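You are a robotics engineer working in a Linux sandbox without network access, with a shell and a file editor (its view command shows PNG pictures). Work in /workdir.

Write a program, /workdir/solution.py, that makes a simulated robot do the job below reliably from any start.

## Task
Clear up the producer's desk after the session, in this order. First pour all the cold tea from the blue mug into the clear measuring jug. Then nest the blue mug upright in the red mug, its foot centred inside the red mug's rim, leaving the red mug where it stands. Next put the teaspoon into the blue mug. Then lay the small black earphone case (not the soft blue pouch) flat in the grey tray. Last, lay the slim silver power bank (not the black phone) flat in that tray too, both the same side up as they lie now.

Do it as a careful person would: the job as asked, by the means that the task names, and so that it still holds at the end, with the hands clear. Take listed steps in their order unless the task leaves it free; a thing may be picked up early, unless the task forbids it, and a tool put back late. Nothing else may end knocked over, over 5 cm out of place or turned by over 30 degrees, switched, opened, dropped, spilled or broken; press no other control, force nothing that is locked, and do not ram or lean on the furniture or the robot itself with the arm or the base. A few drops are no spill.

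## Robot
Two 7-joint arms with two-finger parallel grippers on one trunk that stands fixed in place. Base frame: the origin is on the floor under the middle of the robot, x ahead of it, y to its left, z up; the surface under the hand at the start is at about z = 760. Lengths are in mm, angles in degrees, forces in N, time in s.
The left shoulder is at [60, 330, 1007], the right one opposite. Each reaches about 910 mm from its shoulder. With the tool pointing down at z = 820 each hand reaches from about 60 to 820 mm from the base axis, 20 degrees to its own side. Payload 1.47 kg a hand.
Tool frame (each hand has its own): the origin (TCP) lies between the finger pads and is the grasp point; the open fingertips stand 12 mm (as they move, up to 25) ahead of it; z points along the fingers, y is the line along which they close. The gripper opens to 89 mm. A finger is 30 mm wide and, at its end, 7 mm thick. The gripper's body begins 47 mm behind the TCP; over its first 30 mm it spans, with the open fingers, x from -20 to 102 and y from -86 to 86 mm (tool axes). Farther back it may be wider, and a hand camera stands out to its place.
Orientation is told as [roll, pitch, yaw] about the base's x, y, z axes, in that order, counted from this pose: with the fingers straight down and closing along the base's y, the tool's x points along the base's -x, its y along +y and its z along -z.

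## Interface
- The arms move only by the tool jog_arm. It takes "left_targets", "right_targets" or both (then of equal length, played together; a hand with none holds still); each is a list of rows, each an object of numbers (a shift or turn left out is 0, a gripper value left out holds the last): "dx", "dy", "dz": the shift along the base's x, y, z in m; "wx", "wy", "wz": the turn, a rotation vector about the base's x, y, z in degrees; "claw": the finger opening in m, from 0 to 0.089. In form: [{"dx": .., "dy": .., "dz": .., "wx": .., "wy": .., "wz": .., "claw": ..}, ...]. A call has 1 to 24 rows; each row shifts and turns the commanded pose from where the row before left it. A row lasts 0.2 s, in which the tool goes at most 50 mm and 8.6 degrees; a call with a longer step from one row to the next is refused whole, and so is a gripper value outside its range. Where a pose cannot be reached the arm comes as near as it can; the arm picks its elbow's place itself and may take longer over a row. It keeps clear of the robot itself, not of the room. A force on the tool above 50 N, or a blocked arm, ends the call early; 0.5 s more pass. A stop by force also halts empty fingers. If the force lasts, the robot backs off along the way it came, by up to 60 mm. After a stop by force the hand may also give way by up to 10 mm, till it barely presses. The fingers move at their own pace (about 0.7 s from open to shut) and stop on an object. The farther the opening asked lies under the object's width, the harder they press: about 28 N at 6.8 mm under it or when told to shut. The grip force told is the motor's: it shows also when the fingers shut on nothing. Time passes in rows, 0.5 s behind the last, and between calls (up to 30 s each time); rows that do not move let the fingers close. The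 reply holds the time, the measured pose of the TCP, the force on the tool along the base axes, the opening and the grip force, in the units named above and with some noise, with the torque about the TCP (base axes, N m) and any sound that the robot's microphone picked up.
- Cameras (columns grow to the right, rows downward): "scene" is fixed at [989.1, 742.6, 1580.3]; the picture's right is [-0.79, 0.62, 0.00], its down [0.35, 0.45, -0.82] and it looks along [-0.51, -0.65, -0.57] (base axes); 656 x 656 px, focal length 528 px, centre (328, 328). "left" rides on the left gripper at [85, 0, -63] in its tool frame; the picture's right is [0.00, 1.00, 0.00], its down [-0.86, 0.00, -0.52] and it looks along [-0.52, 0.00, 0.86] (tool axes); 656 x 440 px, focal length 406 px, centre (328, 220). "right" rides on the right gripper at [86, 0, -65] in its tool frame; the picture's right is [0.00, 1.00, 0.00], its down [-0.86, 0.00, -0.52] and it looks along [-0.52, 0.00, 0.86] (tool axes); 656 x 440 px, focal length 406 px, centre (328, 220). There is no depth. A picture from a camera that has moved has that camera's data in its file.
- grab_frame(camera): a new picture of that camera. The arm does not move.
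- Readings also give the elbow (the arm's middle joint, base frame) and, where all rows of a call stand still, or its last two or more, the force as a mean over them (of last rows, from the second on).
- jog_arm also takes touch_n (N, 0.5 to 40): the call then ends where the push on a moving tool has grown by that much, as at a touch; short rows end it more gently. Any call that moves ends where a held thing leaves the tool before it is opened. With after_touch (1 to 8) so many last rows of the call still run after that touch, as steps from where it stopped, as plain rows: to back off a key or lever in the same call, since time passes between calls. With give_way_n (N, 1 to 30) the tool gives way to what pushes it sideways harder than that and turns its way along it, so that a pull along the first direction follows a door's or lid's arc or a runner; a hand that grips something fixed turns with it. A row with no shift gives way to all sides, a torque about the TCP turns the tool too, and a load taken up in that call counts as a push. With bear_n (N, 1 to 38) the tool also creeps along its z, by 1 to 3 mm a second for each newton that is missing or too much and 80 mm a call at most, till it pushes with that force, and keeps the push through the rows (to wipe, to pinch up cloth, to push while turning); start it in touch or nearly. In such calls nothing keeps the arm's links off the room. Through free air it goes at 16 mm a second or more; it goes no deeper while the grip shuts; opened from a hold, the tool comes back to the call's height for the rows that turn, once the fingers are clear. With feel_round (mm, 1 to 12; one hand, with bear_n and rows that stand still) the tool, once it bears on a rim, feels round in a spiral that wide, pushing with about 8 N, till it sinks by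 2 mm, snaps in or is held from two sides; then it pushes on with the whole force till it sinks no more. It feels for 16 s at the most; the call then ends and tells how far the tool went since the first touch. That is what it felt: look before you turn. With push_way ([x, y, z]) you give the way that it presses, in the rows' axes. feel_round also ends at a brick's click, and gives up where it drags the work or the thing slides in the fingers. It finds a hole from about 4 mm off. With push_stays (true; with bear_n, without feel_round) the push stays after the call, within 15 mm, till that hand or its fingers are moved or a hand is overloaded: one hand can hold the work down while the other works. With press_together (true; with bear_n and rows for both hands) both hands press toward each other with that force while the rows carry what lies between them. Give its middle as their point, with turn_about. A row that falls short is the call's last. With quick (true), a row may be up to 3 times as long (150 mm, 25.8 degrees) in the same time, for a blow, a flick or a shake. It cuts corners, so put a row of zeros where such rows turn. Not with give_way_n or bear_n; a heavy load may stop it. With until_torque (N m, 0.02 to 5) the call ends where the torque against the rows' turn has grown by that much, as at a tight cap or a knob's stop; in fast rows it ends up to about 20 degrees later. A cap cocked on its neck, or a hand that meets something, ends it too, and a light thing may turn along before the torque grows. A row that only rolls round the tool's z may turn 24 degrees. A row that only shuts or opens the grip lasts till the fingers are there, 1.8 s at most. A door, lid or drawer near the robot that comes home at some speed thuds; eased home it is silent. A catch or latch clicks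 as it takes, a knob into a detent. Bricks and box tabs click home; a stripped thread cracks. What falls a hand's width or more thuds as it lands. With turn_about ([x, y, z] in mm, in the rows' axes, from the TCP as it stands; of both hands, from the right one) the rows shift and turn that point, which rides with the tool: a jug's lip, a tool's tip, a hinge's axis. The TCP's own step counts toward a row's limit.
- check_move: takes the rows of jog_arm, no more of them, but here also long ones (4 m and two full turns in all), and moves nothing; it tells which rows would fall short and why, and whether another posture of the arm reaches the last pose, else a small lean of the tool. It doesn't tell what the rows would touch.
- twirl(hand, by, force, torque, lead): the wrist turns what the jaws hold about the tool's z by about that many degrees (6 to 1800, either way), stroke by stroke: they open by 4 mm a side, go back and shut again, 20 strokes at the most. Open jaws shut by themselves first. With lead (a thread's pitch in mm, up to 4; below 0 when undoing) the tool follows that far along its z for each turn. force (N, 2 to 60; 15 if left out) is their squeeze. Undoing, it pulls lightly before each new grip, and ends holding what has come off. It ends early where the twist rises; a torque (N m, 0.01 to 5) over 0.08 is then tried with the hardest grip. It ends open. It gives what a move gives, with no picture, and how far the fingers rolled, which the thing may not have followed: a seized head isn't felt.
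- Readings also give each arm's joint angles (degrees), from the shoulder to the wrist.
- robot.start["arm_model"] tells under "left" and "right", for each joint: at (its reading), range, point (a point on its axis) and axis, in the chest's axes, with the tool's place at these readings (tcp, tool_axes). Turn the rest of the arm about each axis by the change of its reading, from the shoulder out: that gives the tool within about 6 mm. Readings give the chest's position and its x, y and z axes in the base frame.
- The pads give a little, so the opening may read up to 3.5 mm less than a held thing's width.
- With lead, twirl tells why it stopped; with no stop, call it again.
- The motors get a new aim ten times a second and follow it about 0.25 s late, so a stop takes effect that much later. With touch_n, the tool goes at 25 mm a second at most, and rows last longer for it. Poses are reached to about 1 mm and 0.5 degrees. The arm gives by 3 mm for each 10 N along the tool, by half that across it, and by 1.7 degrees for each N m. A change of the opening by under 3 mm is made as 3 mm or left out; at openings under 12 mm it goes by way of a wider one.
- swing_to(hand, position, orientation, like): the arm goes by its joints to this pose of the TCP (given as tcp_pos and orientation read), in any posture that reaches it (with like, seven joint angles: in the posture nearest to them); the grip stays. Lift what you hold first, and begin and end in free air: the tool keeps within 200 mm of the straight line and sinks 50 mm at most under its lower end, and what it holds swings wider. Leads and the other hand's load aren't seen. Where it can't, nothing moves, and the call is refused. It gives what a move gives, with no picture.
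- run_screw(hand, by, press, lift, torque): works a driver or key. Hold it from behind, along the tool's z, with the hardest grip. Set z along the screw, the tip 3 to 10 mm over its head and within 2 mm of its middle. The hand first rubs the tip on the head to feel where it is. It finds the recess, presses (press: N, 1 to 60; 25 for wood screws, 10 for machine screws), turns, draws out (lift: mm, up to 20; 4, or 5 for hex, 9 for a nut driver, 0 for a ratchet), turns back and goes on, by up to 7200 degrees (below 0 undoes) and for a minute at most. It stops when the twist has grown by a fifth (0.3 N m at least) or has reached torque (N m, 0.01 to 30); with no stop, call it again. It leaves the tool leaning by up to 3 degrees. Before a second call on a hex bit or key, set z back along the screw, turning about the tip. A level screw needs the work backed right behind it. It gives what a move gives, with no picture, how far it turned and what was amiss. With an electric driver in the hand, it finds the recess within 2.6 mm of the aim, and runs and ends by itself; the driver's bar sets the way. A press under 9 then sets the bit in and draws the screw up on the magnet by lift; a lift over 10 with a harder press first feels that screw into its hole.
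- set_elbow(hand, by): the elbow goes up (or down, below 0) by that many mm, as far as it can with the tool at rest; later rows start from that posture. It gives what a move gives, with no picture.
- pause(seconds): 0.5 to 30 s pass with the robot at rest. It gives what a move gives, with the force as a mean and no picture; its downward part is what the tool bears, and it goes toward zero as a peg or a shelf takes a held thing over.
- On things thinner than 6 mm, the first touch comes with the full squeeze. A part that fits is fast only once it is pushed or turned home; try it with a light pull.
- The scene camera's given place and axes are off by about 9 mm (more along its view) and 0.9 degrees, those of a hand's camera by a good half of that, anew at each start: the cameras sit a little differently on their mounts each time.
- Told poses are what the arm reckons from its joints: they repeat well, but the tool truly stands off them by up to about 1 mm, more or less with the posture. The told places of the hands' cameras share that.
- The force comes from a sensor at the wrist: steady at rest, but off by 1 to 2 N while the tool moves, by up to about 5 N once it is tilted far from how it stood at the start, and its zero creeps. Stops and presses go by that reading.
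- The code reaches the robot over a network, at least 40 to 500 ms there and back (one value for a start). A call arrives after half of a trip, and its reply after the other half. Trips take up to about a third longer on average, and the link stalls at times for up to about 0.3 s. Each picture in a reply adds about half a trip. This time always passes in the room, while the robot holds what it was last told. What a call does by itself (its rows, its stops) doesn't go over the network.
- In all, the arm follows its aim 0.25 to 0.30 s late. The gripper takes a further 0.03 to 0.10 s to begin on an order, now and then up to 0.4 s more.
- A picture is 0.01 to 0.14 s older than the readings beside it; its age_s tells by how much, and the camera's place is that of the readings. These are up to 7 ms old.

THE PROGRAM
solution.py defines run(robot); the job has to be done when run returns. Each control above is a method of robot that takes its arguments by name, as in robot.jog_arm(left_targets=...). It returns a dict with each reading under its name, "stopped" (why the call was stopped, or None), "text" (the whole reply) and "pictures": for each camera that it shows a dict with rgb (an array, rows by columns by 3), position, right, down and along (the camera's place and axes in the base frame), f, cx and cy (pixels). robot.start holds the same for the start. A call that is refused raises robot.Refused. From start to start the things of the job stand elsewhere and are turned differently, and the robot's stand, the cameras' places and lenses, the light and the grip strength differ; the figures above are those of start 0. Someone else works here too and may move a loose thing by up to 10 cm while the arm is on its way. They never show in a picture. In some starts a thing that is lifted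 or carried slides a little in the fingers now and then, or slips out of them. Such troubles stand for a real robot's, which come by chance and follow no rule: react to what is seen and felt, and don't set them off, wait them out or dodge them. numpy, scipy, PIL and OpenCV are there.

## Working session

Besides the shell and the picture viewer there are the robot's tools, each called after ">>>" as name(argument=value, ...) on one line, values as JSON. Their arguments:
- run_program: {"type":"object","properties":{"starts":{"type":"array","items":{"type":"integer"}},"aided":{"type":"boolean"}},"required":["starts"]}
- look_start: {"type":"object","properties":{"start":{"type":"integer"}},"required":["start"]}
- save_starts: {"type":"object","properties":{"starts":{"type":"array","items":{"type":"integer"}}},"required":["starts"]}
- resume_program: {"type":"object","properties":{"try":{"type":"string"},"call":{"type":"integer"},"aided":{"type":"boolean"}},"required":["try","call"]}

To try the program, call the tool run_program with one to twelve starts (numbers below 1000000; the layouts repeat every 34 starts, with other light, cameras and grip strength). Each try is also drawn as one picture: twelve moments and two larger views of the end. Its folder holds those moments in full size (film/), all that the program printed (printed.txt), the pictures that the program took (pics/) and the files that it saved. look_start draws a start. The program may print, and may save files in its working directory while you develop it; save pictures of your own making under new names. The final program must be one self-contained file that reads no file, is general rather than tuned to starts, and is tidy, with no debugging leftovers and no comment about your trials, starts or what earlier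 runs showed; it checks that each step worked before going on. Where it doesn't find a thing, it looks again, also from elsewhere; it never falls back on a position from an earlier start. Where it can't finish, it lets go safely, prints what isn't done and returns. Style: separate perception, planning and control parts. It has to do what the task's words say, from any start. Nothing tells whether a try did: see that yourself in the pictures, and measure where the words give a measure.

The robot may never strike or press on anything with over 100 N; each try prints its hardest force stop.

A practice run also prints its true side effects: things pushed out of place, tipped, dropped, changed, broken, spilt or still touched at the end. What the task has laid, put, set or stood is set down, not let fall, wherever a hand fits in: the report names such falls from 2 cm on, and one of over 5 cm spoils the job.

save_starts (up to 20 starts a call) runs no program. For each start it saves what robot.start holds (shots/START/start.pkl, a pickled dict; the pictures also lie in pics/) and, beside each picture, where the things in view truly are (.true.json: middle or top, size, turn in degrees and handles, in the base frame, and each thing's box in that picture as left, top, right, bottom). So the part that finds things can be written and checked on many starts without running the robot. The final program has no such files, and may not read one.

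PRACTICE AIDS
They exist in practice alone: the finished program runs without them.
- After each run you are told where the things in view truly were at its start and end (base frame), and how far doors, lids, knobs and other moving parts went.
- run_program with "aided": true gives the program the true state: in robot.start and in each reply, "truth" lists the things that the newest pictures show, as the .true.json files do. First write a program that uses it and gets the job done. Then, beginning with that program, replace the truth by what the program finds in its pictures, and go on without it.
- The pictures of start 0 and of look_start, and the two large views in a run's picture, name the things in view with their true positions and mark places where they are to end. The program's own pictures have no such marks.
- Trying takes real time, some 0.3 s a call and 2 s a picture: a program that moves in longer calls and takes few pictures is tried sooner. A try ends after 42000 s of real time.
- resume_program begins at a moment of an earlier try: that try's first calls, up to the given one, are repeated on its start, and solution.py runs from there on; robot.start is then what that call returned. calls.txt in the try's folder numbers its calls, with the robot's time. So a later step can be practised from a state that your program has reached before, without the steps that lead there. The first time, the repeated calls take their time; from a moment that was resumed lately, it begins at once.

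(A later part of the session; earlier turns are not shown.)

View /workdir/dev/v.png

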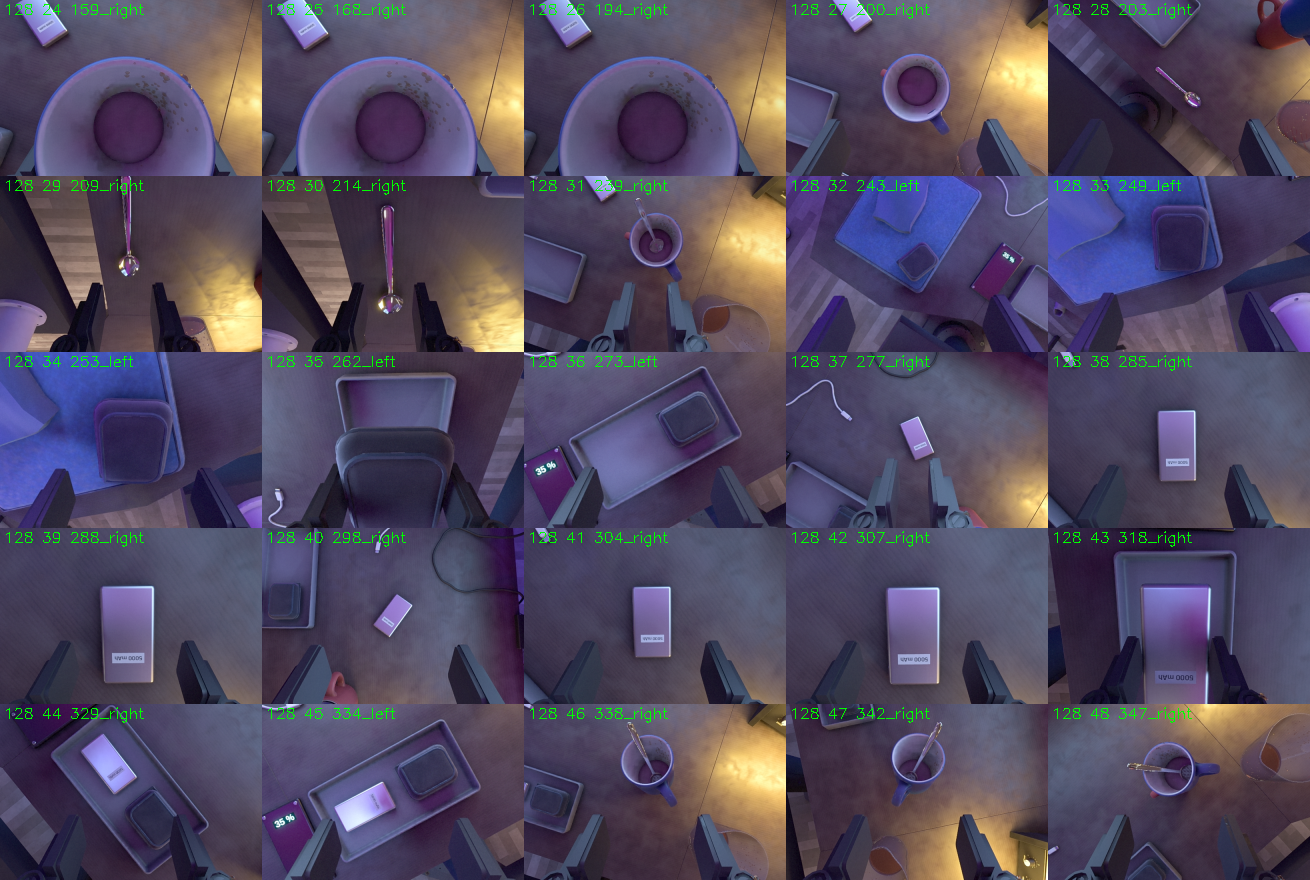

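```bash
cd /workdir; ls; ls src dev; wc -l src/*.py solution.py; ls -d runs/* tries/* 2>/dev/null | tail -20
```

```text
dev
pics
runs
shots
solution.py
src
start0
dev:
R.npy
R0.npy
R1.npy
base.py
build.py
cand.pkl
cand0.pkl
cand1.pkl
crops.py
data.py
drops.py
ed.py
ends.py
ev0.pkl
ev1.pkl
evalfind.py
evalheld.py
exp_grasp.py
exp_seat.py
feat.py
feat2.py
final_027.py
harness.py
kin.py
layouts.py
lg.py
lint.py
m_left_0.png
m_left_18.png
m_left_27.png
m_left_9.png
m_right_0.png
m_right_18.png
m_right_27.png
m_right_9.png
m_scene_0.png
m_scene_12.png
m_scene_18.png
m_scene_24.png
m_scene_30.png
m_scene_6.png
mc.py
mean.py
meas.py
meas2.py
mock.py
mont.py
mount0.npy
mounts.pkl
nest.pkl
nesterr.py
o0.txt
o1.txt
ov.py
plan_test.py
pourgeo.py
pv.py
pv2.py
release.py
report.py
resume.py
seatlog.py
show.py
slides.py
solution_020.py
solution_dev_backup.py
src_020
src_oracle
swing.py
t.py
t1.py
t2.py
t3.py
t4.py
tiles.py
track.py
truecal.py
v.png
v0.png
v1.png
w110.pkl
w112.pkl
w123.pkl
w143.pkl
w40.pkl
w42.pkl
w89.pkl

src:
p1_geometry.py
p2_things.py
p3a_views.py
p3b_things.py
p4_planning.py
p5_control.py
p6_job.py
p7_steps.py
   115 src/p1_geometry.py
   138 src/p2_things.py
   277 src/p3a_views.py
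   341 src/p3b_things.py
   348 src/p4_planning.py
   215 src/p5_control.py
   254 src/p6_job.py
   193 src/p7_steps.py
  1881 solution.py
  3762 total
runs/028_start117
runs/028_start118
runs/028_start119
runs/028_start120
runs/028_start121
runs/028_start122
runs/029_start119
runs/030_start119
runs/031_start119
runs/032_start123
runs/032_start124
runs/032_start125
runs/032_start126
runs/032_start127
runs/032_start128
runs/032_start129
runs/032_start130
runs/032_start131
runs/032_start132
runs/032_start133
```

```bash
cd /workdir; cat src/p1_geometry.py src/p2_things.py
```

```text
"""Clears the producer's desk: pours the tea, nests the mugs, stows the spoon, case and power bank.

Lengths are in mm and angles in degrees. A pose is a 4 x 4 matrix in the base frame.
The parts of the file are: geometry, the things, perception, planning, control and the job.
"""
from dataclasses import dataclass, replace
from functools import cached_property, partial
from itertools import islice, product

import cv2
import numpy as np
from scipy import fft
from scipy.ndimage import gaussian_filter1d
from scipy.optimize import least_squares
from scipy.spatial.transform import Rotation

# ======================================================================================
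# Geometry
# ======================================================================================

X, Y, UP = np.eye(3)


def wrap(angle, period=360.0):
    return (angle + period / 2) % period - period / 2


def heading(angle):
    """The level unit vector (or vectors) at an azimuth."""
    angle = np.radians(angle)
    return np.stack([np.cos(angle), np.sin(angle), np.zeros_like(angle)], axis=-1)


def azimuth(vector):
    return np.degrees(np.arctan2(vector[1], vector[0]))


def shift(vector):
    pose = np.eye(4)
    pose[:3, 3] = vector
    return pose


def turn(vector):
    """The pose of a turn about the origin, from its rotation vector."""
    pose = np.eye(4)
    pose[:3, :3] = cv2.Rodrigues(np.radians(np.asarray(vector, float)))[0]
    return pose


def inverse(pose):
    return np.linalg.inv(pose)


def apply(pose, points):
    return np.asarray(points) @ pose[:3, :3].T + pose[:3, 3]


def place_of(pose):
    return pose[:3, 3]


def yaw_of(pose):
    return azimuth(pose[:3, 0])


def lean_of(pose):
    """The angle between a thing's own up and the vertical."""
    return np.degrees(np.arccos(np.clip(pose[2, 2], -1, 1)))


def standing(place, yaw):
    return shift(place) @ turn(yaw * UP)


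def raised(pose, height):
    return shift(height * UP) @ pose


def step_between(start, end):
    """The shift and the rotation vector, in base axes, that lead from one pose to another."""
    spin = Rotation.from_matrix(end[:3, :3] @ start[:3, :3].T).as_rotvec(degrees=True)
    return place_of(end) - place_of(start), spin


def stepped(pose, move, spin):
    """The pose after a shift and a turn about its own origin, both in base axes."""
    result = turn(spin) @ pose
    result[:3, 3] = place_of(pose) + move
    return result


def blend(start, end, share):
    move, spin = step_between(start, end)
    return stepped(start, share * move, share * spin)


def same_pose(first, second):
    move, spin = step_between(first, second)
    return np.linalg.norm(move) < 4 and np.linalg.norm(spin) < 2


def level_distance(first, second):
    return np.linalg.norm(place_of(first)[:2] - place_of(second)[:2])


def hand_pose(place, side, tilt=0.0, roll=0.0):
    """A tool pose with the camera toward the azimuth `side` and the fingers leaning that way by `tilt`."""
    return standing(place, side) @ turn(-tilt * Y) @ turn((180.0 + roll) * X)


def side_of(hand):
    """The azimuth of the camera's side of a hand."""
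    return azimuth(hand[:3, 1]) + 90.0


# ======================================================================================
# The things and the hand
# ======================================================================================

DESK = 760.0
SLEEVE = DESK + 34.0
TRAY_FLOOR = 3.5
MUG_FLOOR = 7.0
NEST_DEPTH = 3.5
FULL_OPENING = 89.0


@dataclass(frozen=True)
class Prism:
    """An upright prism with a rounded rectangle for its plan; hollow if it has a wall."""
    length: float
    width: float
    corner: float
    low: float
    high: float
    x: float = 0.0
    wall: float = 0.0

    def distance(self, points, spread=0.0):
        half = np.array([self.length, self.width]) / 2
        past = np.abs(points[..., :2] - [self.x, 0.0]) - half + self.corner
        flat = np.linalg.norm(np.maximum(past, 0), axis=-1) + np.minimum(past.max(-1), 0) - self.corner
        if self.wall:
            flat = np.abs(flat + self.wall / 2) - self.wall / 2
        flat = flat - spread
        tall = np.maximum(self.low - points[..., 2], points[..., 2] - self.high)
        return np.hypot(np.maximum(flat, 0), np.maximum(tall, 0)) + np.minimum(np.maximum(flat, tall), 0)


@dataclass(frozen=True, eq=False)
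class Thing:
    """A thing's frame lies under its middle, with x along its handle, its bowl or its length."""
    name: str
    prisms: tuple
    balls: np.ndarray = None    # rows of x, y, z and radius that stand for it while it is carried
    grip_width: float = 0.0

    @property
    def body(self):
        return self.prisms[0]

    @property
    def height(self):
        return self.body.high

    @property
    def hull(self):
        """Points that span what the thing hides while it is held."""
        directions = heading(np.arange(5, 360, 10))
        body = self.body
        plan = np.sign(directions) * [body.length / 2 - body.corner, body.width / 2 - body.corner, 0]
        return np.vstack([plan + (body.corner + 1) * directions + z * UP for z in (0, body.high)])


def box_thing(name, length, width, height, corner):
    radius = height / 2
    xs, ys = np.linspace(-1, 1, 7) * (length / 2 - radius), np.array([-1, 1]) * (width / 2 - radius)
    balls = np.array([[x, y, radius, radius] for x, y in product(xs, ys)])
    return Thing(name, (Prism(length, width, corner, 0, height),), balls, width)


MUG_PRISMS = (Prism(78, 78, 39, 0, 95, wall=4), Prism(40, 12, 4, 15, 85, x=57))
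MUG_BALLS = np.array([[*heading(angle)[:2] * 31, z, 8] for angle in range(0, 360, 20) for z in range(8, 90, 16)]
                     + [[x, 0, z, 7] for x, z in ((50, 78), (65, 72), (70, 55), (66, 38), (52, 23))])
SPOON_BALLS = np.array([[-65, 0, 3, 5], [-48, 0, 3, 5], [-30, 0, 6, 4], [-15, 0, 9, 4], [0, 0, 11, 4], [17, 0, 12, 4],
                        [32, 0, 8, 7], [46, 8, 7, 7], [46, -8, 7, 7], [63, 0, 8, 7]], float)

BLUE = Thing("blue mug", MUG_PRISMS, MUG_BALLS, 78.0)
RED = Thing("red mug", MUG_PRISMS)
JUG = Thing("measuring jug", (Prism(120, 120, 60, 0, 145, wall=3), Prism(14, 24, 6, 120, 145, x=-64),
                              Prism(42, 20, 4, 30, 142, x=80)))
SPOON = Thing("teaspoon", (Prism(140, 29, 10, 0, 14),), SPOON_BALLS, 7.0)
CASE = box_thing("earphone case", 85, 66, 30, 14)
BANK = box_thing("power bank", 95, 50, 12, 3)
TRAY = Thing("tray", (Prism(250, 130, 8, 0, 25, wall=6),))
THINGS = (BLUE, RED, JUG, SPOON, TRAY, CASE, BANK)


def top_of(thing, pose):
    return apply(pose, thing.height * UP)


def displacement(thing, before, after):
    """How far a thing has moved, a turn counting by the way that its ends go."""
    spin = 0.0 if thing in (RED, JUG) else wrap(yaw_of(after) - yaw_of(before), 180.0)
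    return np.linalg.norm(place_of(after) - place_of(before)) + abs(np.radians(spin)) * thing.body.length / 2


def is_in_tray(thing, pose, tray):
    corners = apply(inverse(tray) @ pose, thing.hull)
    return bool(np.all(np.abs(corners) < [TRAY.body.length / 2, TRAY.body.width / 2, TRAY.height + thing.height]))


def fingertip(opening):
    """How far the fingertips stand ahead of the TCP."""
    return np.sqrt(55.0 ** 2 - (opening / 2 - 9) ** 2) - 30.0


FINGER_HULL = np.array([[side * x, y, z] for side in (-1, 1)
                        for x, y, z in ((11, 0, 0), (11, 6, 0), (15, 0, -55), (15, 26, -55))], float)


def hand_balls(opening):
    """Balls (x, y, z, radius in the tool frame) that stand for the fingers, palm, camera and wrist."""
    half, tip = opening / 2, fingertip(opening)
    balls = [[0, 0, -78, 22], [55, 0, -92, 15], [0, 0, -135, 42], [0, 0, -170, 46], [0, 0, -210, 48], [0, 0, -250, 58]]
    for side in (-1, 1):
        balls += [[x, side * (half + 4), tip - back, 5] for x in (-10, 0, 10) for back in (5, 14, 23, 32)]
        for x in (-5, 5):
            balls += [[x, side * (half + 12), tip - 43, 10], [x, side * (half + 22), tip - 55, 11],
                      [x, side * (half + 30), tip - 68, 12], [x, side * (half + 16), -68, 13]]
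        balls += [[0, side * 28, -78, 22], [0, side * 22, -105, 32], [88, side * 8, -72, 21]]
    return np.array(balls, float)


def moved_balls(pose, balls):
    return np.column_stack([apply(pose, balls[:, :3]), balls[:, 3]])


@dataclass
class Grip:
    """How a hand holds a thing: `offset` is the thing's pose in the tool frame."""
    thing: Thing
    offset: np.ndarray

    def hand_for(self, pose):
        return pose @ inverse(self.offset)

    def balls(self, opening=None):
        hand = hand_balls(opening or self.thing.grip_width)
        return np.vstack([hand, moved_balls(self.offset, self.thing.balls)])
```

```bash
cd /workdir; cat src/p4_planning.py
```

```text
# ======================================================================================
# Planning
# ======================================================================================

SHOULDERS = {"left": np.array([60.0, 330.0, 1007.0]), "right": np.array([60.0, -330.0, 1007.0])}
CAMERA_PLACE = np.array([86.0, 0.0, -65.0])
CAMERA_TILT = 31.3
WRIST_BACK, WRIST_OFFSET, UPPER_ARM, FOREARM = 247.0, 76.0, 298.0, 351.0
LONGEST_STRETCH = 642.0
TRAVEL_MARGIN = 25.0
CEILING = DESK + 265.0          # all the things lie well below this
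STEEPEST_CLIMB = 4.0
STRAY = 100.0                   # how far a loose thing may have been moved unseen
APPROACH_OPENING = {BLUE: FULL_OPENING, SPOON: 34.0, CASE: 82.0, BANK: 72.0}
RELEASE_OPENING = {BLUE: FULL_OPENING, SPOON: 22.0, CASE: 77.0, BANK: 62.0}
LIFT = {BLUE: 30.0, SPOON: 26.0, CASE: 45.0, BANK: 30.0}
SPOON_TIPS = 1.2                # the fingertips' height over the desk as they take the spoon
POUR_ANGLES = np.arange(0.0, 116.0, 5.0)
POUR_HEIGHTS = ([0, 30, 45, 60, 75, 100, 115], [115, 94, 65, 46, 36, 34, 50])   # of the lip over the jug, by angle
RETURN_HEIGHTS = ([0, 50, 100, 115], [130, 112, 55, 50])                        # with room for a mug that has swung


@dataclass
class Option:
    """One way to do a step: the hand's poses in their order, and what it costs."""
    cost: float
    poses: list
    side: str = None
    grip: Grip = None


def cheapest(options):
    return sorted((option for option in options if np.isfinite(option.cost)), key=lambda option: option.cost)


def radial(side, pose):
    return azimuth(place_of(pose) - SHOULDERS[side])


def twist_of(side, hand):
    """How far the wrist is turned from having the camera outward."""
    return wrap(side_of(hand) - radial(side, hand))


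def stretch(side, hand):
    """The distance from the shoulder to the wrist joint."""
    line = apply(hand, -WRIST_BACK * UP) - SHOULDERS[side]
    axial = line @ hand[:3, 2]
    return np.hypot(axial, np.sqrt(line @ line - axial ** 2) - WRIST_OFFSET)


def forearm_balls(side, hand):
    """Balls along the forearm, for a raised elbow."""
    wrist = apply(hand, -WRIST_BACK * UP)
    line = SHOULDERS[side] - wrist
    length = np.linalg.norm(line)
    span = np.clip(length - WRIST_OFFSET / 2, 100.0, UPPER_ARM + FOREARM)
    along = (span ** 2 + FOREARM ** 2 - UPPER_ARM ** 2) / (2 * span)
    elbow = wrist + line * along / span + 0.5 * np.sqrt(max(FOREARM ** 2 - along ** 2, 0.0)) * UP
    return np.column_stack([np.linspace(wrist, elbow, 6)[1:], np.full(5, 55.0)])


def clearance(world, side, poses, balls, skip=(), spread=lambda thing: 0.0):
    """The least distance of the arm, at any of the poses, from the things of the world, each widened by its spread."""
    cloud = np.vstack([part for pose in poses for part in (moved_balls(pose, balls), forearm_balls(side, pose))])
    gaps = [(prism.distance(apply(inverse(pose), cloud[:, :3]), spread(thing)) - cloud[:, 3]).min()
            for thing, pose in world.items() if thing not in skip for prism in thing.prisms]
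    return min(gaps, default=np.inf)


def crowding(gap):
    return (max(20 - gap, 0) / 6) ** 2


def strain(world, side, poses, balls, skip=()):
    """A cost for poses that are far, cramped, twisted or close to other things; infinite if they cannot be."""
    stretches = [stretch(side, pose) for pose in poses]
    if max(stretches) > LONGEST_STRETCH:
        return np.inf
    gap = clearance(world, side, poses, balls, skip)
    if gap < 1.0:
        return np.inf
    return ((max(max(stretches) - 540, 0) / 45) ** 2 + (max(260 - min(stretches), 0) / 45) ** 2
            + crowding(gap) + (abs(twist_of(side, poses[0])) / 130) ** 4)


# ---------------------------------------------------------------- places to look from

OUTLOOK_HEIGHT = 520.0
FIRST_OUTLOOKS = {"left": ((440, 380, 0), (380, 540, 0), (590, 40, 0), (520, 120, 60), (520, 60, -60)),  # x, y, twist
                  "right": ((570, -350, 0), (700, -400, 0), (600, -130, 50), (540, -300, -55))}
MORE_OUTLOOKS = (("right", 600, -130), ("right", 440, -170), ("right", 680, -480), ("right", 400, -480),
                 ("left", 610, 30), ("left", 450, 200), ("left", 380, 540), ("left", 600, 520))


def aimed(hand, target, height, pitch=0.0):
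    """The hand shifted so that its camera, `height` above the target, sees it `pitch` above the picture's middle."""
    ray = (hand @ turn((pitch - CAMERA_TILT) * Y))[:3, 2]
    camera = target + ray * height / ray[2]
    return shift(camera - apply(hand, CAMERA_PLACE)) @ hand


def view_from_above(side, target, height, twist=0.0, pitch=0.0):
    """A hand pose that looks down at the target, as steeply as the reach allows."""
    for tilt in np.arange(CAMERA_TILT, 70, 6):
        hand = aimed(hand_pose(target, azimuth(target - SHOULDERS[side]) + twist, tilt), target, height, pitch)
        if stretch(side, hand) < LONGEST_STRETCH - 25:
            break
    return hand


def outlook(side, x, y, twist):
    return view_from_above(side, np.array([x, y, DESK]), OUTLOOK_HEIGHT, twist)


def looking_side(place):
    return "left" if place[1] > 40 else "right"


def outlooks_for(place):
    """Sides and hand poses that overlook the whole desk, those nearest to a place first."""
    spots = [(side, x, y, twist) for twist in (0, 60, -60) for side, x, y in MORE_OUTLOOKS]
    spots.sort(key=lambda spot: np.linalg.norm(place[:2] - spot[1:3]) + 5 * abs(spot[3]))
    return [(spot[0], outlook(*spot)) for spot in spots]


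def viewpoint(hand, target, pose):
    """Where a hand, about to work at `hand`, sees its target past what it holds."""
    top = top_of(target, pose)
    if target is TRAY:
        ends = top + np.outer([-0.5, 0.5], TRAY.body.length * pose[:3, 0])
        return aimed(hand, ends[np.argmax(ends @ heading(side_of(hand)))], 180, 21)
    return aimed(hand, top, 300, 16) if target is JUG else aimed(hand, top, 250, 18)


def within_reach(side, hand, spare=15.0):
    """The pose, drawn toward the shoulder as far as it takes to reach it."""
    while stretch(side, hand) > LONGEST_STRETCH - spare and level_distance(hand, shift(SHOULDERS[side])) > 100:
        hand = shift(-3 * heading(radial(side, hand))) @ hand
    return hand


def in_free_air(world, side, hand, balls):
    """The pose, drawn in and raised as far as it takes to be in easy reach and well clear of the things."""
    hand = within_reach(side, hand)
    while clearance(world, side, [hand], balls, spread=lambda thing: 15.0) < TRAVEL_MARGIN:
        hand = within_reach(side, raised(hand, 10))
    return hand


# ---------------------------------------------------------------- ways through the air

def sweep(side, start, end, twist):
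    """Poses from start to end that turn the wrist, now at `twist`, the way that keeps it within its range."""
    spin = twist_of(side, end) - twist + wrap(radial(side, end) - radial(side, start))
    unspun = stepped(end, np.zeros(3), -spin * UP)
    shares = np.linspace(0, 1, int(abs(spin) // 75) + 2)
    return [stepped(blend(start, unspun, share), np.zeros(3), share * spin * UP) for share in shares]


def itinerary(side, start, twist, poses):
    """A few poses that stand for the whole way from start through the poses, for a check of the reach."""
    way = []
    for pose in poses:
        spin = np.linalg.norm(step_between(start, pose)[1])
        if spin > 25 or np.linalg.norm(step_between(start, pose)[0]) > 30 and spin < 1 or pose is poses[-1]:
            way += sweep(side, start, pose, twist)[1:]
            start, twist = pose, twist_of(side, pose)
    return way


def at_level(side, pose, level):
    return within_reach(side, raised(pose, level - pose[2, 3]), spare=0.0)


def clear_level(world, side, pose, balls, lowest, spread):
    """The least height, from `lowest` on, above which a hand over this pose clears the desk and the things."""
    cloud = moved_balls(pose, balls)
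    hang = pose[2, 3] - (cloud[:, 2] - cloud[:, 3]).min()
    lowest = max(lowest, DESK + TRAVEL_MARGIN + hang)
    for level in np.arange(lowest, CEILING + hang, 12.0)[::-1]:
        if clearance(world, side, [at_level(side, pose, level)], balls, spread=spread) < TRAVEL_MARGIN:
            return level + 12.0
    return lowest


def climb(world, side, start, level, balls):
    """The way from a pose up to a level; it swerves where the straight one would come close to something."""
    rises = np.linspace(0, level - start[2, 3], int(abs(level - start[2, 3]) // 15) + 2)[1:]
    options = []
    for swerve in (np.zeros(3), *heading(np.arange(0, 360, 45))):
        poses = [at_level(side, shift(min(rise, 60) * swerve) @ start, start[2, 3] + rise) for rise in rises]
        poses.append(at_level(side, start, level))
        options.append(Option(crowding(clearance(world, side, poses, balls)) + 3 * swerve.any(), poses))
        if options[0].cost < 3:
            break
    return cheapest(options)[0]


def route(world, side, start, end, balls, twist, loaded, unsure):
    """The legs of a way up, over the things and down. It passes over the unsure ones wherever they may have gone,
    and keeps a load low as long as it can."""
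    way = sweep(side, start, end, twist)
    count = int(np.linalg.norm(place_of(end) - place_of(start)) / (len(way) - 1) // 25) + 4
    way = [blend(a, b, share) for a, b in zip(way, way[1:]) for share in np.arange(count) / count] + [end]
    levels = np.array([clear_level(world, side, pose, balls, min(start[2, 3], end[2, 3]),
                                   lambda thing: STRAY if thing in unsure else 10.0) for pose in way])
    if loaded:
        run = np.linspace(0, level_distance(start, end), len(way))
        levels = np.max(levels - STEEPEST_CLIMB * np.abs(run - run[:, None]), axis=1)
        levels = np.minimum(np.maximum.accumulate(levels), np.maximum.accumulate(levels[::-1])[::-1])
    else:
        levels = np.maximum(levels.max(), [pose[2, 3] for pose in way])
    levels[[0, -1]] = np.maximum(levels[[0, -1]], [start[2, 3], end[2, 3]])
    return (climb(world, side, start, levels[0], balls).poses,
            [at_level(side, pose, level) for pose, level in zip(way[1:], levels[1:])],
            climb(world, side, end, levels[-1], balls).poses[-2::-1] + [end])


# ---------------------------------------------------------------- grasps, in the thing's frame

def resting_hand(x, side, tilt, roll, opening, tips):
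    """A grasp whose lowest finger corner lies `tips` above the support, with the pads over x."""
    hand = hand_pose(np.zeros(3), side, tilt, roll)
    tip = fingertip(opening)
    corners = apply(hand, [[a, b * opening / 2, tip] for a, b in product((-15, 15), (-1, 1))])
    return shift([x - corners[:, 0].mean(), -corners[:, 1].mean(), tips - corners[:, 2].min()]) @ hand


def grasps(thing):
    """Pairs of a cost and a hand pose."""
    if thing is BLUE:       # with the pads well below the rim, near its weight, the mug does not swing as it is tipped
        for tilt, handle in product((40, 50), (-52, -42, -32, 32, 42, 52, 148, 164, 180, 196, 212)):
            place = (thing.height - 30) * UP - (tilt - 22) / 2 * heading(-handle)
            yield (tilt - 40) / 10, hand_pose(place, -handle, tilt)
    elif thing is SPOON:    # best leaning a little toward the bowl; only the neck stands high enough for a rolled hand
        holds = [*product([-18], (15, 30, 0, -30), [0]), *product([-4], (0, 30, -30), (0, -10, 10))]
        for (x, lean, roll), side in product(holds, (180, 0)):
            yield (9 * (lean != 15) + (x + 18) / 7 + abs(roll) / 2 + 1.5 * (side == 0),
                   resting_hand(x, side, -lean if side else lean, roll, thing.grip_width, SPOON_TIPS))
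    else:
        tips = 7.0 if thing is CASE else 2.5
        for x, side, tilt, roll in product((0, -16, 16), (0, 180), (0, 8, 15, 22, 30, 45), (0, -3, 3, -6, 6)):
            yield ((x / 8) ** 2 + (tilt / 30) ** 2 + (roll / 3) ** 2,
                   resting_hand(x, side, tilt, roll, thing.grip_width, tips))


def hover_height(thing):
    """How far above its grasp the hand stands when the fingers are clear of the thing."""
    return 66.0 if thing is BLUE else thing.height + 22.0


def pickups(world, sides, thing, destinations):
    """Grasps of a thing, judged together with the best that `destinations` offers for them."""
    options = []
    for side, (cost, local) in product(sides, grasps(thing)):
        hand = world[thing] @ local
        poses = [raised(hand, hover_height(thing) + 20), hand]
        cost += strain(world, side, poses, hand_balls(APPROACH_OPENING[thing]), skip=[thing])
        options.append(Option(cost, poses, side, Grip(thing, inverse(local))))
    rest = {other: pose for other, pose in world.items() if other is not thing}
    options = cheapest(options)[:10]
    for option in options:
        lifted = raised(option.poses[-1], LIFT[thing])
        option.cost += climb(rest, option.side, lifted, CEILING, option.grip.balls()).cost
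        for destination in destinations:
            onward = cheapest(destination(rest, option.side, option.grip))
            option.cost += onward[0].cost if onward else np.inf
            option.poses = option.poses + (onward[0].poses if onward else [])
    return cheapest(options)


# ---------------------------------------------------------------- destinations of a held thing

def upright_hand(grip, place, side):
    """The hand that holds its thing upright at a place, with the camera toward the azimuth `side`."""
    return grip.hand_for(standing(place, side - side_of(grip.hand_for(np.eye(4)))))


def pour_poses(jug, grip, way, lip, lift, heights):
    """Hand poses that tip the mug toward the azimuth `way`, about the lip that lies `lip` round from the camera."""
    to_lip = heading(way) * BLUE.body.width / 2 + BLUE.height * UP
    upright = upright_hand(grip, -to_lip, way - lip)
    spot = top_of(JUG, jug) - 15 * heading(way)
    return [shift(spot + (np.interp(angle, *heights) + lift) * UP) @ turn(angle * heading(way + 90)) @ upright
            for angle in POUR_ANGLES]


def pours(world, side, grip):
    """Pours across the arm's line, with the hand leaning outward, so that the wrist stays in front of the jug."""
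    jug, balls = world[JUG], grip.balls()
    handle = -side_of(grip.hand_for(np.eye(4)))
    farthest = np.linalg.norm((place_of(jug) - SHOULDERS[side])[:2]) + 85
    for lip, swerve, lift in product((-48, 48), (0, -15, 15, 30), (0, 15)):
        if abs(wrap(handle - lip)) < 70:
            continue
        way = radial(side, jug) + np.sign(lip) * (90 + swerve)
        poses = pour_poses(jug, grip, way, lip, lift, POUR_HEIGHTS)
        poses += pour_poses(jug, grip, way, lip, 0, RETURN_HEIGHTS)[-2::-1]
        cloud = np.vstack([moved_balls(pose, balls) for pose in poses[::4]])
        beyond = (np.linalg.norm(cloud[:, :2] - SHOULDERS[side][:2], axis=1) + cloud[:, 3]).max() - farthest
        cost = strain(world, side, poses[::2] + poses[-1:], balls) + (max(beyond, 0) / 10) ** 2
        yield Option(cost + (swerve / 30) ** 2 + lift / 5, poses)


def nestings(world, side, grip):
    """The mug on the red one's rim, with its handle away from the things that are still to be taken."""
    seat = top_of(RED, world[RED]) - NEST_DEPTH * UP
    for twist in (0, -25, 25, -50, 50, -80, 80):
        hand = upright_hand(grip, seat, radial(side, world[RED]) + twist)
        poses = [raised(hand, 22), hand]
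        handle = apply(hand @ grip.offset, 70 * X)
        room = min(thing.body.distance(apply(inverse(world[thing]), handle) * [1, 1, 0])
                   for thing in (SPOON, CASE, BANK))
        cost = strain(world, side, poses, grip.balls(FULL_OPENING), skip=[RED])
        yield Option(cost + (twist / 60) ** 2 + (max(80 - room, 0) / 25) ** 2, poses)


def spoon_drops(world, side, grip):
    """The spoon bowl down on the mug's floor, its handle leaning away from the hand."""
    floor = apply(world[BLUE], MUG_FLOOR * UP)
    for lean, twist in product((20, 12), range(90, 271, 20)):
        toward_hand = radial(side, world[BLUE]) + twist
        tip = floor + heading(toward_hand) * lean * 0.55
        hand = grip.hand_for(standing(tip, toward_hand) @ turn((90 - lean) * Y) @ shift([-70, 0, -8]))
        poses = [raised(hand, BLUE.height + 15), raised(hand, 50), hand]
        cost = strain(world, side, poses, hand_balls(RELEASE_OPENING[SPOON]))
        yield Option(cost + ((twist - 180) / 90) ** 2, poses)


def tray_slots(world, side, grip):
    """The thing lengthwise at either end of the tray."""
    tray, thing = world[TRAY], grip.thing
    end = (TRAY.body.length - thing.body.length) / 2 - TRAY.body.wall - 16
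    for along, yaw in product((-end, end, -end + 10, end - 10), (0, 180)):
        hand = grip.hand_for(tray @ standing([along, 0, TRAY_FLOOR], yaw))
        poses = [raised(hand, TRAY.height + 25), hand]
        yield Option(strain(world, side, poses, grip.balls(RELEASE_OPENING[thing])), poses)



def set_downs(home, world, side, grip):
    """The thing at the place where it stood at first, turned as little as may be."""
    for yaw in (0, -45, 45, -90, 90, 180):
        hand = grip.hand_for(home @ turn(yaw * UP))
        poses = [raised(hand, 45), hand]
        yield Option(strain(world, side, poses, grip.balls(RELEASE_OPENING[grip.thing])) + abs(yaw) / 6, poses)
```

```bash
cd /workdir; cat src/p5_control.py src/p6_job.py
```

```text
# ======================================================================================
# Control
# ======================================================================================

MOST_ROWS = 24
STAGE_TURN = 55.0
FINGERS_DOWN = np.diag([-1.0, 1.0, -1.0])


class Setback(Exception):
    """Something did not go as planned; a new attempt may mend it."""


class Slip(Setback):
    """A held thing has left the fingers at a pose."""

    def __init__(self, thing, pose):
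        super().__init__(f"the {thing.name} left the fingers")
        self.thing, self.pose = thing, pose


@dataclass(frozen=True)
class Pace:
    """The longest shift and turn of a row, and the number of rows over which a move gathers speed."""
    move: float
    spin: float
    ramp: int


BRISK = Pace(45.0, 8.0, 2)
CARRYING = Pace(32.0, 6.5, 3)
GENTLE = Pace(22.0, 5.0, 4)
POURING = Pace(8.0, 2.0, 2)


def squeeze(thing):
    """The opening to ask for a firm but bounded hold."""
    return max(thing.grip_width - 12, 0.0)


def row_between(start, end):
    move, spin = step_between(start, end)
    return dict(zip(("dx", "dy", "dz", "wx", "wy", "wz"), map(float, [*move / 1000, *spin])))


def eased_shares(length, ramp):
    """Shares of a way, `length` rows long at full pace, that start and end slowly."""
    count = 1
    while (speeds := np.minimum(np.minimum(np.arange(count), np.arange(count)[::-1]) + 1, ramp) / ramp).sum() < length:
        count += 1
    return np.cumsum(speeds) / speeds.sum()


def calls_along(poses, pace):
    """The way through the poses, as lists of rows that each fit into one call."""
    steps = [step_between(a, b) for a, b in zip(poses, poses[1:])]
    lengths = [max(np.linalg.norm(move) / pace.move, np.linalg.norm(spin) / pace.spin, 1e-6) for move, spin in steps]
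    marks = np.concatenate([[0], np.cumsum(lengths)])
    count = int(marks[-1] // (MOST_ROWS - pace.ramp)) + 1
    last = poses[0]
    for call in range(count):
        rows = []
        for share in eased_shares(marks[-1] / count, pace.ramp):
            where = np.interp((call + share) * marks[-1] / count, marks, np.arange(len(poses)))
            index = min(int(where), len(poses) - 2)
            pose = blend(poses[index], poses[index + 1], where - index)
            rows.append(row_between(last, pose))
            last = pose
        yield rows


class Arm:
    """One arm with its hand and camera."""

    def __init__(self, robot, side):
        self.robot, self.side, self.readings = robot, side, robot.start
        self.sign = 1 if side == "left" else -1
        self.mount = None           # the camera's true pose in its told frame
        self.grip = None

    def read(self, name):
        return np.array(self.readings[f"{self.side}_{name}"], float)

    @property
    def pose(self):
        pose = shift(self.read("tcp_pos"))
        pose[:3, :3] = Rotation.from_euler("xyz", self.read("orientation"), degrees=True).as_matrix() @ FINGERS_DOWN
        return pose

    @property
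    def opening(self):
        return float(self.read("finger_gap"))

    @property
    def twist(self):
        """The wrist's twist, counted on past half a turn where the joints have gone that far."""
        joints = self.read("joint angles")
        wound = self.sign * (joints[6] + joints[4] * np.cos(np.radians(joints[5])))
        twist = twist_of(self.side, self.pose)
        return twist if abs(twist) < 120 else wound + wrap(twist - wound)

    @property
    def balls(self):
        return self.grip.balls() if self.grip else hand_balls(self.opening)

    def holds(self, thing):
        """Whether the fingers, told to squeeze a thing, are kept apart."""
        return self.opening > squeeze(thing) + 1.2 and self.read("finger_force") > 10

    def _note(self, readings):
        """Takes in a reply; returns why its call was stopped, if it was."""
        self.readings, stopped = readings, readings["stopped"]
        if self.grip and ("left the tool" in (stopped or "") or not self.holds(self.grip.thing)):
            grip, self.grip = self.grip, None
            raise Slip(grip.thing, self.pose @ grip.offset)
        return stopped

    def _call(self, control, **arguments):
        try:
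            return self._note(control(**arguments))
        except self.robot.Refused as refusal:
            raise Setback(f"a move was refused: {refusal}") from refusal

    def _jog(self, rows, **options):
        return self._call(self.robot.jog_arm, **{f"{self.side}_targets": rows}, **options)

    def move(self, *poses, pace=BRISK):
        """Goes through the poses in free air."""
        for rows in calls_along([self.pose, *poses], pace):
            if stopped := self._jog(rows):
                raise Setback(stopped)
        move, spin = step_between(self.pose, poses[-1])
        if np.linalg.norm(move) > 8 or np.linalg.norm(spin) > 4:
            raise Setback(f"the {self.side} hand fell short")

    def cruise(self, poses, pace):
        """Goes a long way in stages, and brings the elbow back up after those in which it has rolled aside."""
        stage = []
        for pose in poses:
            stage.append(pose)
            if pose is poses[-1] or np.linalg.norm(step_between(self.pose, pose)[1]) > STAGE_TURN:
                self.move(*stage, pace=pace)
                stage = []
                if abs(self.read("joint angles")[2]) > 30:
                    self._call(self.robot.set_elbow, hand=self.side, by=200)

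    def align(self, pose):
        """Goes to a nearby pose, and takes up what the arm falls short by."""
        for _ in range(2):
            if np.linalg.norm(place_of(pose) - place_of(self.pose)) > 0.7:
                self.move(pose, pace=Pace(10.0, 2.0, 2))

    def feel(self, pose, step, force=3.0):
        """Goes straight toward a pose in rows of `step`; tells whether the hand touched something on the way."""
        for rows in calls_along([self.pose, pose], Pace(step, 1.0, 1)):
            if self._jog(rows, touch_n=force):
                return True
        return False

    def probe(self, pose, span=8.0):
        """Comes down on something that lies within `span` of the pose's height; returns the push met there."""
        if self.pose[2, 3] < pose[2, 3] + span:
            self.move(raised(self.pose, pose[2, 3] + span - self.pose[2, 3]), pace=GENTLE)
        self.align(raised(pose, span))
        self.rest()
        free = self.read("mean force")
        if not self.feel(raised(pose, -span), 0.8, force=2.5):
            raise Setback("nothing was felt where a support should be")
        self.rest()
        return self.read("mean force") - free

    def rest(self, seconds=0.5):
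        self._call(self.robot.pause, seconds=seconds)

    def open(self, opening):
        self.grip = None
        self._jog([{"claw": opening / 1000}])

    def close_on(self, grip):
        """Takes hold; tells whether the thing is between the pads."""
        self._jog([{"claw": squeeze(grip.thing) / 1000}])
        self.rest()
        if self.holds(grip.thing) and abs(self.opening - grip.thing.grip_width) < 4.5:
            self.grip = grip
        return self.grip is not None

    def reaches(self, poses):
        """Whether the arm, from where it stands, can go through the poses."""
        poses = [self.pose, *poses]
        rows = [row_between(a, b) for a, b in zip(poses, poses[1:])]
        try:
            return "fall short" not in self.robot.check_move(**{f"{self.side}_targets": rows[:MOST_ROWS]})["text"]
        except self.robot.Refused:
            return False

    def is_contorted(self):
        joints = self.read("joint angles")
        return abs(joints[2]) > 35 or abs(joints[4]) > 60

    def swing(self, pose):
        """Goes by the joints to a pose in free air, with the elbow up; tells whether it could."""
        orientation = Rotation.from_matrix(pose[:3, :3] @ FINGERS_DOWN).as_euler("xyz", degrees=True)
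        like = [-self.sign * radial(self.side, pose), -20, 0, 110, 0, 60, self.sign * twist_of(self.side, pose)]
        try:
            return not self._note(self.robot.swing_to(hand=self.side, position=place_of(pose).tolist(),
                                                      orientation=orientation.tolist(), like=list(map(float, like))))
        except self.robot.Refused:
            return False

    def look(self):
        self.rest()
        picture = self.robot.grab_frame(camera=self.side)["pictures"][self.side]
        return View(picture, self.mount, self.pose, self.opening, self.grip)


# ======================================================================================
# The job
# ======================================================================================

ATTEMPTS = 6
UNMOVED = 15.0                  # a thing seen within this of where it was expected has not been moved
UPRIGHT = 2.2                   # the most that the mug may lean as it is let go
SUNK = 0.6 * NEST_DEPTH         # the mug's foot is inside the rim when it stands this much lower than on it
SIDE_PUSH = 0.5                 # N
SWUNG = 15.0                    # a mug that leans this far in the fingers is set down and taken anew
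SHALLOW = 16.0                  # and so is one whose rim has slid down to within this of the pads' middle
SURE = 0.5                      # the merit of a sighting that needs no second look


class Workplace:
    """The two arms, what is known about the desk, and the moves that all steps of the job share."""

    def __init__(self, robot):
        self.arms = {side: Arm(robot, side) for side in SHOULDERS}
        self.parks = {side: outlook(side, *spots[0]) for side, spots in FIRST_OUTLOOKS.items()}
        self.world = {}             # where each thing was last seen
        self.homes = {}             # where each thing stood at first
        self.covered = set()        # things that cannot be seen for another that stands on them
        self.fallen = set()         # things that are to be set down anew, wherever they have landed
        self.tea_left = True
        self.has_poured = False
        self.setbacks = 0           # in the present step
        self.random = np.random.default_rng(0)

    # ------------------------------------------------------------ moving about

    def surroundings(self, arm):
        return {thing: pose for thing, pose in self.world.items() if not (arm.grip and thing is arm.grip.thing)}

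    def pace(self, arm):
        if arm.grip is None:
            return BRISK
        return GENTLE if arm.grip.thing is BLUE and self.tea_left else CARRYING

    def travel(self, arm, pose, unsure=THINGS):
        """Takes the hand to a pose, over the things on the way."""
        self.park_others(arm)
        self.follow_route(arm, pose, unsure)

    def follow_route(self, arm, pose, unsure):
        if same_pose(arm.pose, pose):
            return
        things = self.surroundings(arm)
        for leg in route(things, arm.side, arm.pose, pose, arm.balls, arm.twist, bool(arm.grip), unsure):
            if not same_pose(arm.pose, leg[-1]):
                arm.cruise(leg, self.pace(arm))

    def park(self, arm):
        park = self.parks[arm.side]
        if not same_pose(arm.pose, park):
            self.follow_route(arm, park, THINGS)
            if arm.is_contorted():
                arm.swing(park)

    def park_others(self, arm):
        for other in self.arms.values():
            if other is not arm:
                self.park(other)

    def choose(self, options, arm=None):
        """The cheapest option that the arm can follow; after setbacks, others get their chance."""
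        ranked = sorted(cheapest(options), key=lambda option: option.cost + self.setbacks * self.random.uniform(0, 2))
        for option in ranked[:10]:
            mover = arm or self.arms[option.side]
            self.park_others(mover)
            if mover.reaches(itinerary(mover.side, mover.pose, mover.twist, option.poses)):
                return option
        raise Setback("no way is in reach")

    def plan_for(self, arm, planner):
        return self.choose(planner(self.surroundings(arm), arm.side, arm.grip), arm)

    # ------------------------------------------------------------ keeping track of things

    def look(self, arm):
        """Takes a picture, and notes how a held mug now sits between the pads."""
        view = arm.look()
        if arm.grip and arm.grip.thing is BLUE and (mug := held_mug(view)) is not None:
            arm.grip = Grip(BLUE, inverse(view.hand) @ mug)
            view = replace(view, grip=arm.grip)
        return view

    def look_from(self, arm, pose, unsure=THINGS):
        self.travel(arm, in_free_air(self.surroundings(arm), arm.side, pose, arm.balls), unsure)
        return self.look(arm)

    def views_of(self, thing, height, twists, arm=None, pitch=0.0):
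        """Views from above the place of a thing, each taken only when it is asked for."""
        for twist in twists:
            top = top_of(thing, self.world[thing])
            looker = arm or self.arms[looking_side(top)]
            yield self.look_from(looker, view_from_above(looker.side, top, height, twist, pitch))

    def sight(self, view, thing):
        """Notes where a view shows a thing; returns how far that is from where it was, or None."""
        before = self.world[thing]
        if found := find(view, thing, before):
            self.world[thing] = found.pose
            return displacement(thing, before, found.pose)
        return None

    def is_in_place(self, view, thing):
        moved = self.sight(view, thing)
        if moved is None:
            raise Setback(f"the {thing.name} is not where it was expected")
        return moved < UNMOVED

    def take_stock(self, views):
        for thing in THINGS:
            if (found := best_of(find(view, thing, None) for view in views)) and found.merit > SURE:
                self.world[thing] = found.pose

    def locate(self, thing):
        """Finds a thing near its last place, or else anywhere on the desk."""
        if thing in self.world:
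            twists = np.roll((0, 60, -60), -self.setbacks)
            for view in self.views_of(thing, 380, twists):
                if self.sight(view, thing) is not None:
                    return self.note_bystanders(view, thing)
        for side, pose in outlooks_for(place_of(self.world.get(thing, self.parks["right"]))):
            if (found := find(self.look_from(self.arms[side], pose), thing, None)) and found.merit > SURE:
                self.world[thing] = found.pose
                return
        raise Setback(f"the {thing.name} is not to be seen")

    def note_bystanders(self, view, thing):
        for other, before in self.world.items():
            if other is not thing and other not in self.covered:
                if (found := find(view, other, before)) and found.merit > SURE:
                    self.world[other] = found.pose

    def approach(self, arm, target, planner):
        """Carries the held thing to a sight of its target, following that if it has moved; returns the plan."""
        searches = [np.zeros(3), 70 * UP, *(90 * (1.5 * UP + heading(angle)) for angle in (180, 0, 90, 270))]
        misses = 0
        for _ in range(len(searches) + 3):
            plan = self.plan_for(arm, planner)
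            spot = shift(searches[misses]) @ viewpoint(plan.poses[0], target, self.world[target])
            moved = self.sight(self.look_from(arm, spot, unsure=[target]), target)
            if moved is not None and moved < UNMOVED:
                return self.plan_for(arm, planner)
            misses = misses + 1 if moved is None else 0
            if misses == len(searches):
                break
        raise Setback(f"the {target.name} is not to be seen")

    # ------------------------------------------------------------ taking and putting down

    def hover_over(self, thing, destinations):
        """Brings an open hand just above a thing, following that if it is moved; returns the plan."""
        height = hover_height(thing)
        for _ in range(3):
            plan = self.choose(pickups(self.world, SHOULDERS, thing, destinations))
            arm = self.arms[plan.side]
            arm.open(APPROACH_OPENING[thing])
            above = raised(plan.grip.hand_for(self.world[thing]), height + 60)
            if self.is_in_place(self.look_from(arm, above), thing):
                self.travel(arm, raised(plan.grip.hand_for(self.world[thing]), height), unsure=())
                if self.is_in_place(self.look(arm), thing):
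                    return plan
        raise Setback(f"the {thing.name} does not stay in its place")

    def take(self, thing, *destinations):
        """Finds and lifts a thing; one that has come to be hemmed in is first taken back to where it stood."""
        for arm in self.arms.values():
            if arm.grip and arm.grip.thing is thing:
                return arm
        self.locate(thing)
        if not pickups(self.world, SHOULDERS, thing, destinations):
            self.put_back(self.lift(thing, [partial(set_downs, self.homes[thing])]))
            self.locate(thing)
        return self.lift(thing, destinations)

    def lift(self, thing, destinations):
        """Lifts a thing, with a grasp that suits what is to be done with it; returns the arm that holds it."""
        plan = self.hover_over(thing, destinations)
        arm, place = self.arms[plan.side], self.world[thing]
        grasp = plan.grip.hand_for(place)
        arm.align(raised(grasp, hover_height(thing)))
        touched = arm.feel(raised(grasp, 6 if thing is SPOON else 0), 4.0)
        if touched and arm.pose[2, 3] > grasp[2, 3] + min(thing.height / 5, 6):
            raise Setback(f"the fingers met something above the {thing.name}")
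        if thing is SPOON:
            arm.feel(raised(grasp, -6), 1.0)
            arm.move(raised(arm.pose, SPOON_TIPS))
        if not arm.close_on(Grip(thing, inverse(raised(grasp, arm.pose[2, 3] - grasp[2, 3])) @ place)):
            raise Setback(f"the fingers missed the {thing.name}")
        arm.move(raised(arm.pose, LIFT[thing]), pace=self.pace(arm))
        return arm

    def lower(self, arm, pose, slack=18.0):
        """Lets the held thing down until it touches, which has to be within `slack` above the pose."""
        arm.align(raised(pose, min(arm.pose[2, 3] - pose[2, 3], 60)))
        touched = arm.feel(raised(pose, 10), 4.0) or arm.feel(raised(pose, -12), 1.2)
        if not touched or arm.pose[2, 3] > pose[2, 3] + slack:
            raise Setback(f"the {arm.grip.thing.name} did not come to rest as expected")

    def let_go(self, arm):
        thing = arm.grip.thing
        self.world[thing] = arm.pose @ arm.grip.offset
        arm.open(RELEASE_OPENING[thing])
        arm.move(raised(arm.pose, hover_height(thing) + 10), pace=GENTLE)

    def put_back(self, arm):
        thing = arm.grip.thing
        if thing is BLUE:
            self.look(arm)
        above, pose = self.plan_for(arm, partial(set_downs, self.homes[thing])).poses
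        self.travel(arm, above, unsure=())
        self.lower(arm, pose, slack=45.0)
        self.let_go(arm)

    def note_setback(self, setback):
        print(f"Setback: {setback}")
        if isinstance(setback, Slip):
            self.world[setback.thing] = standing([*place_of(setback.pose)[:2], DESK], yaw_of(setback.pose))
            if setback.pose[2, 3] > DESK + TRAY.height:
                self.fallen.add(setback.thing)

    def clear_hand(self, arm):
        if arm.pose[2, 3] < DESK + 300:
            if arm.grip is None:
                arm.open(min(max(arm.opening, 30) + 12, FULL_OPENING))
            arm.move(within_reach(arm.side, raised(arm.pose, 70)), pace=GENTLE)
        if arm.grip:
            self.put_back(arm)
        self.park(arm)

    def recover(self):
        """Leaves both hands empty and parked."""
        for arm in sorted(self.arms.values(), key=lambda arm: arm.pose[2, 3]):
            for _ in range(3):
                try:
                    self.clear_hand(arm)
                    break
                except Setback as setback:
                    self.note_setback(setback)

    def attempt(self, step):
        """Does a step, anew after each setback; tells whether it got done."""
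        for self.setbacks in range(ATTEMPTS):
            try:
                step()
                return True
            except Setback as setback:
                self.note_setback(setback)
                self.recover()
        return False
```

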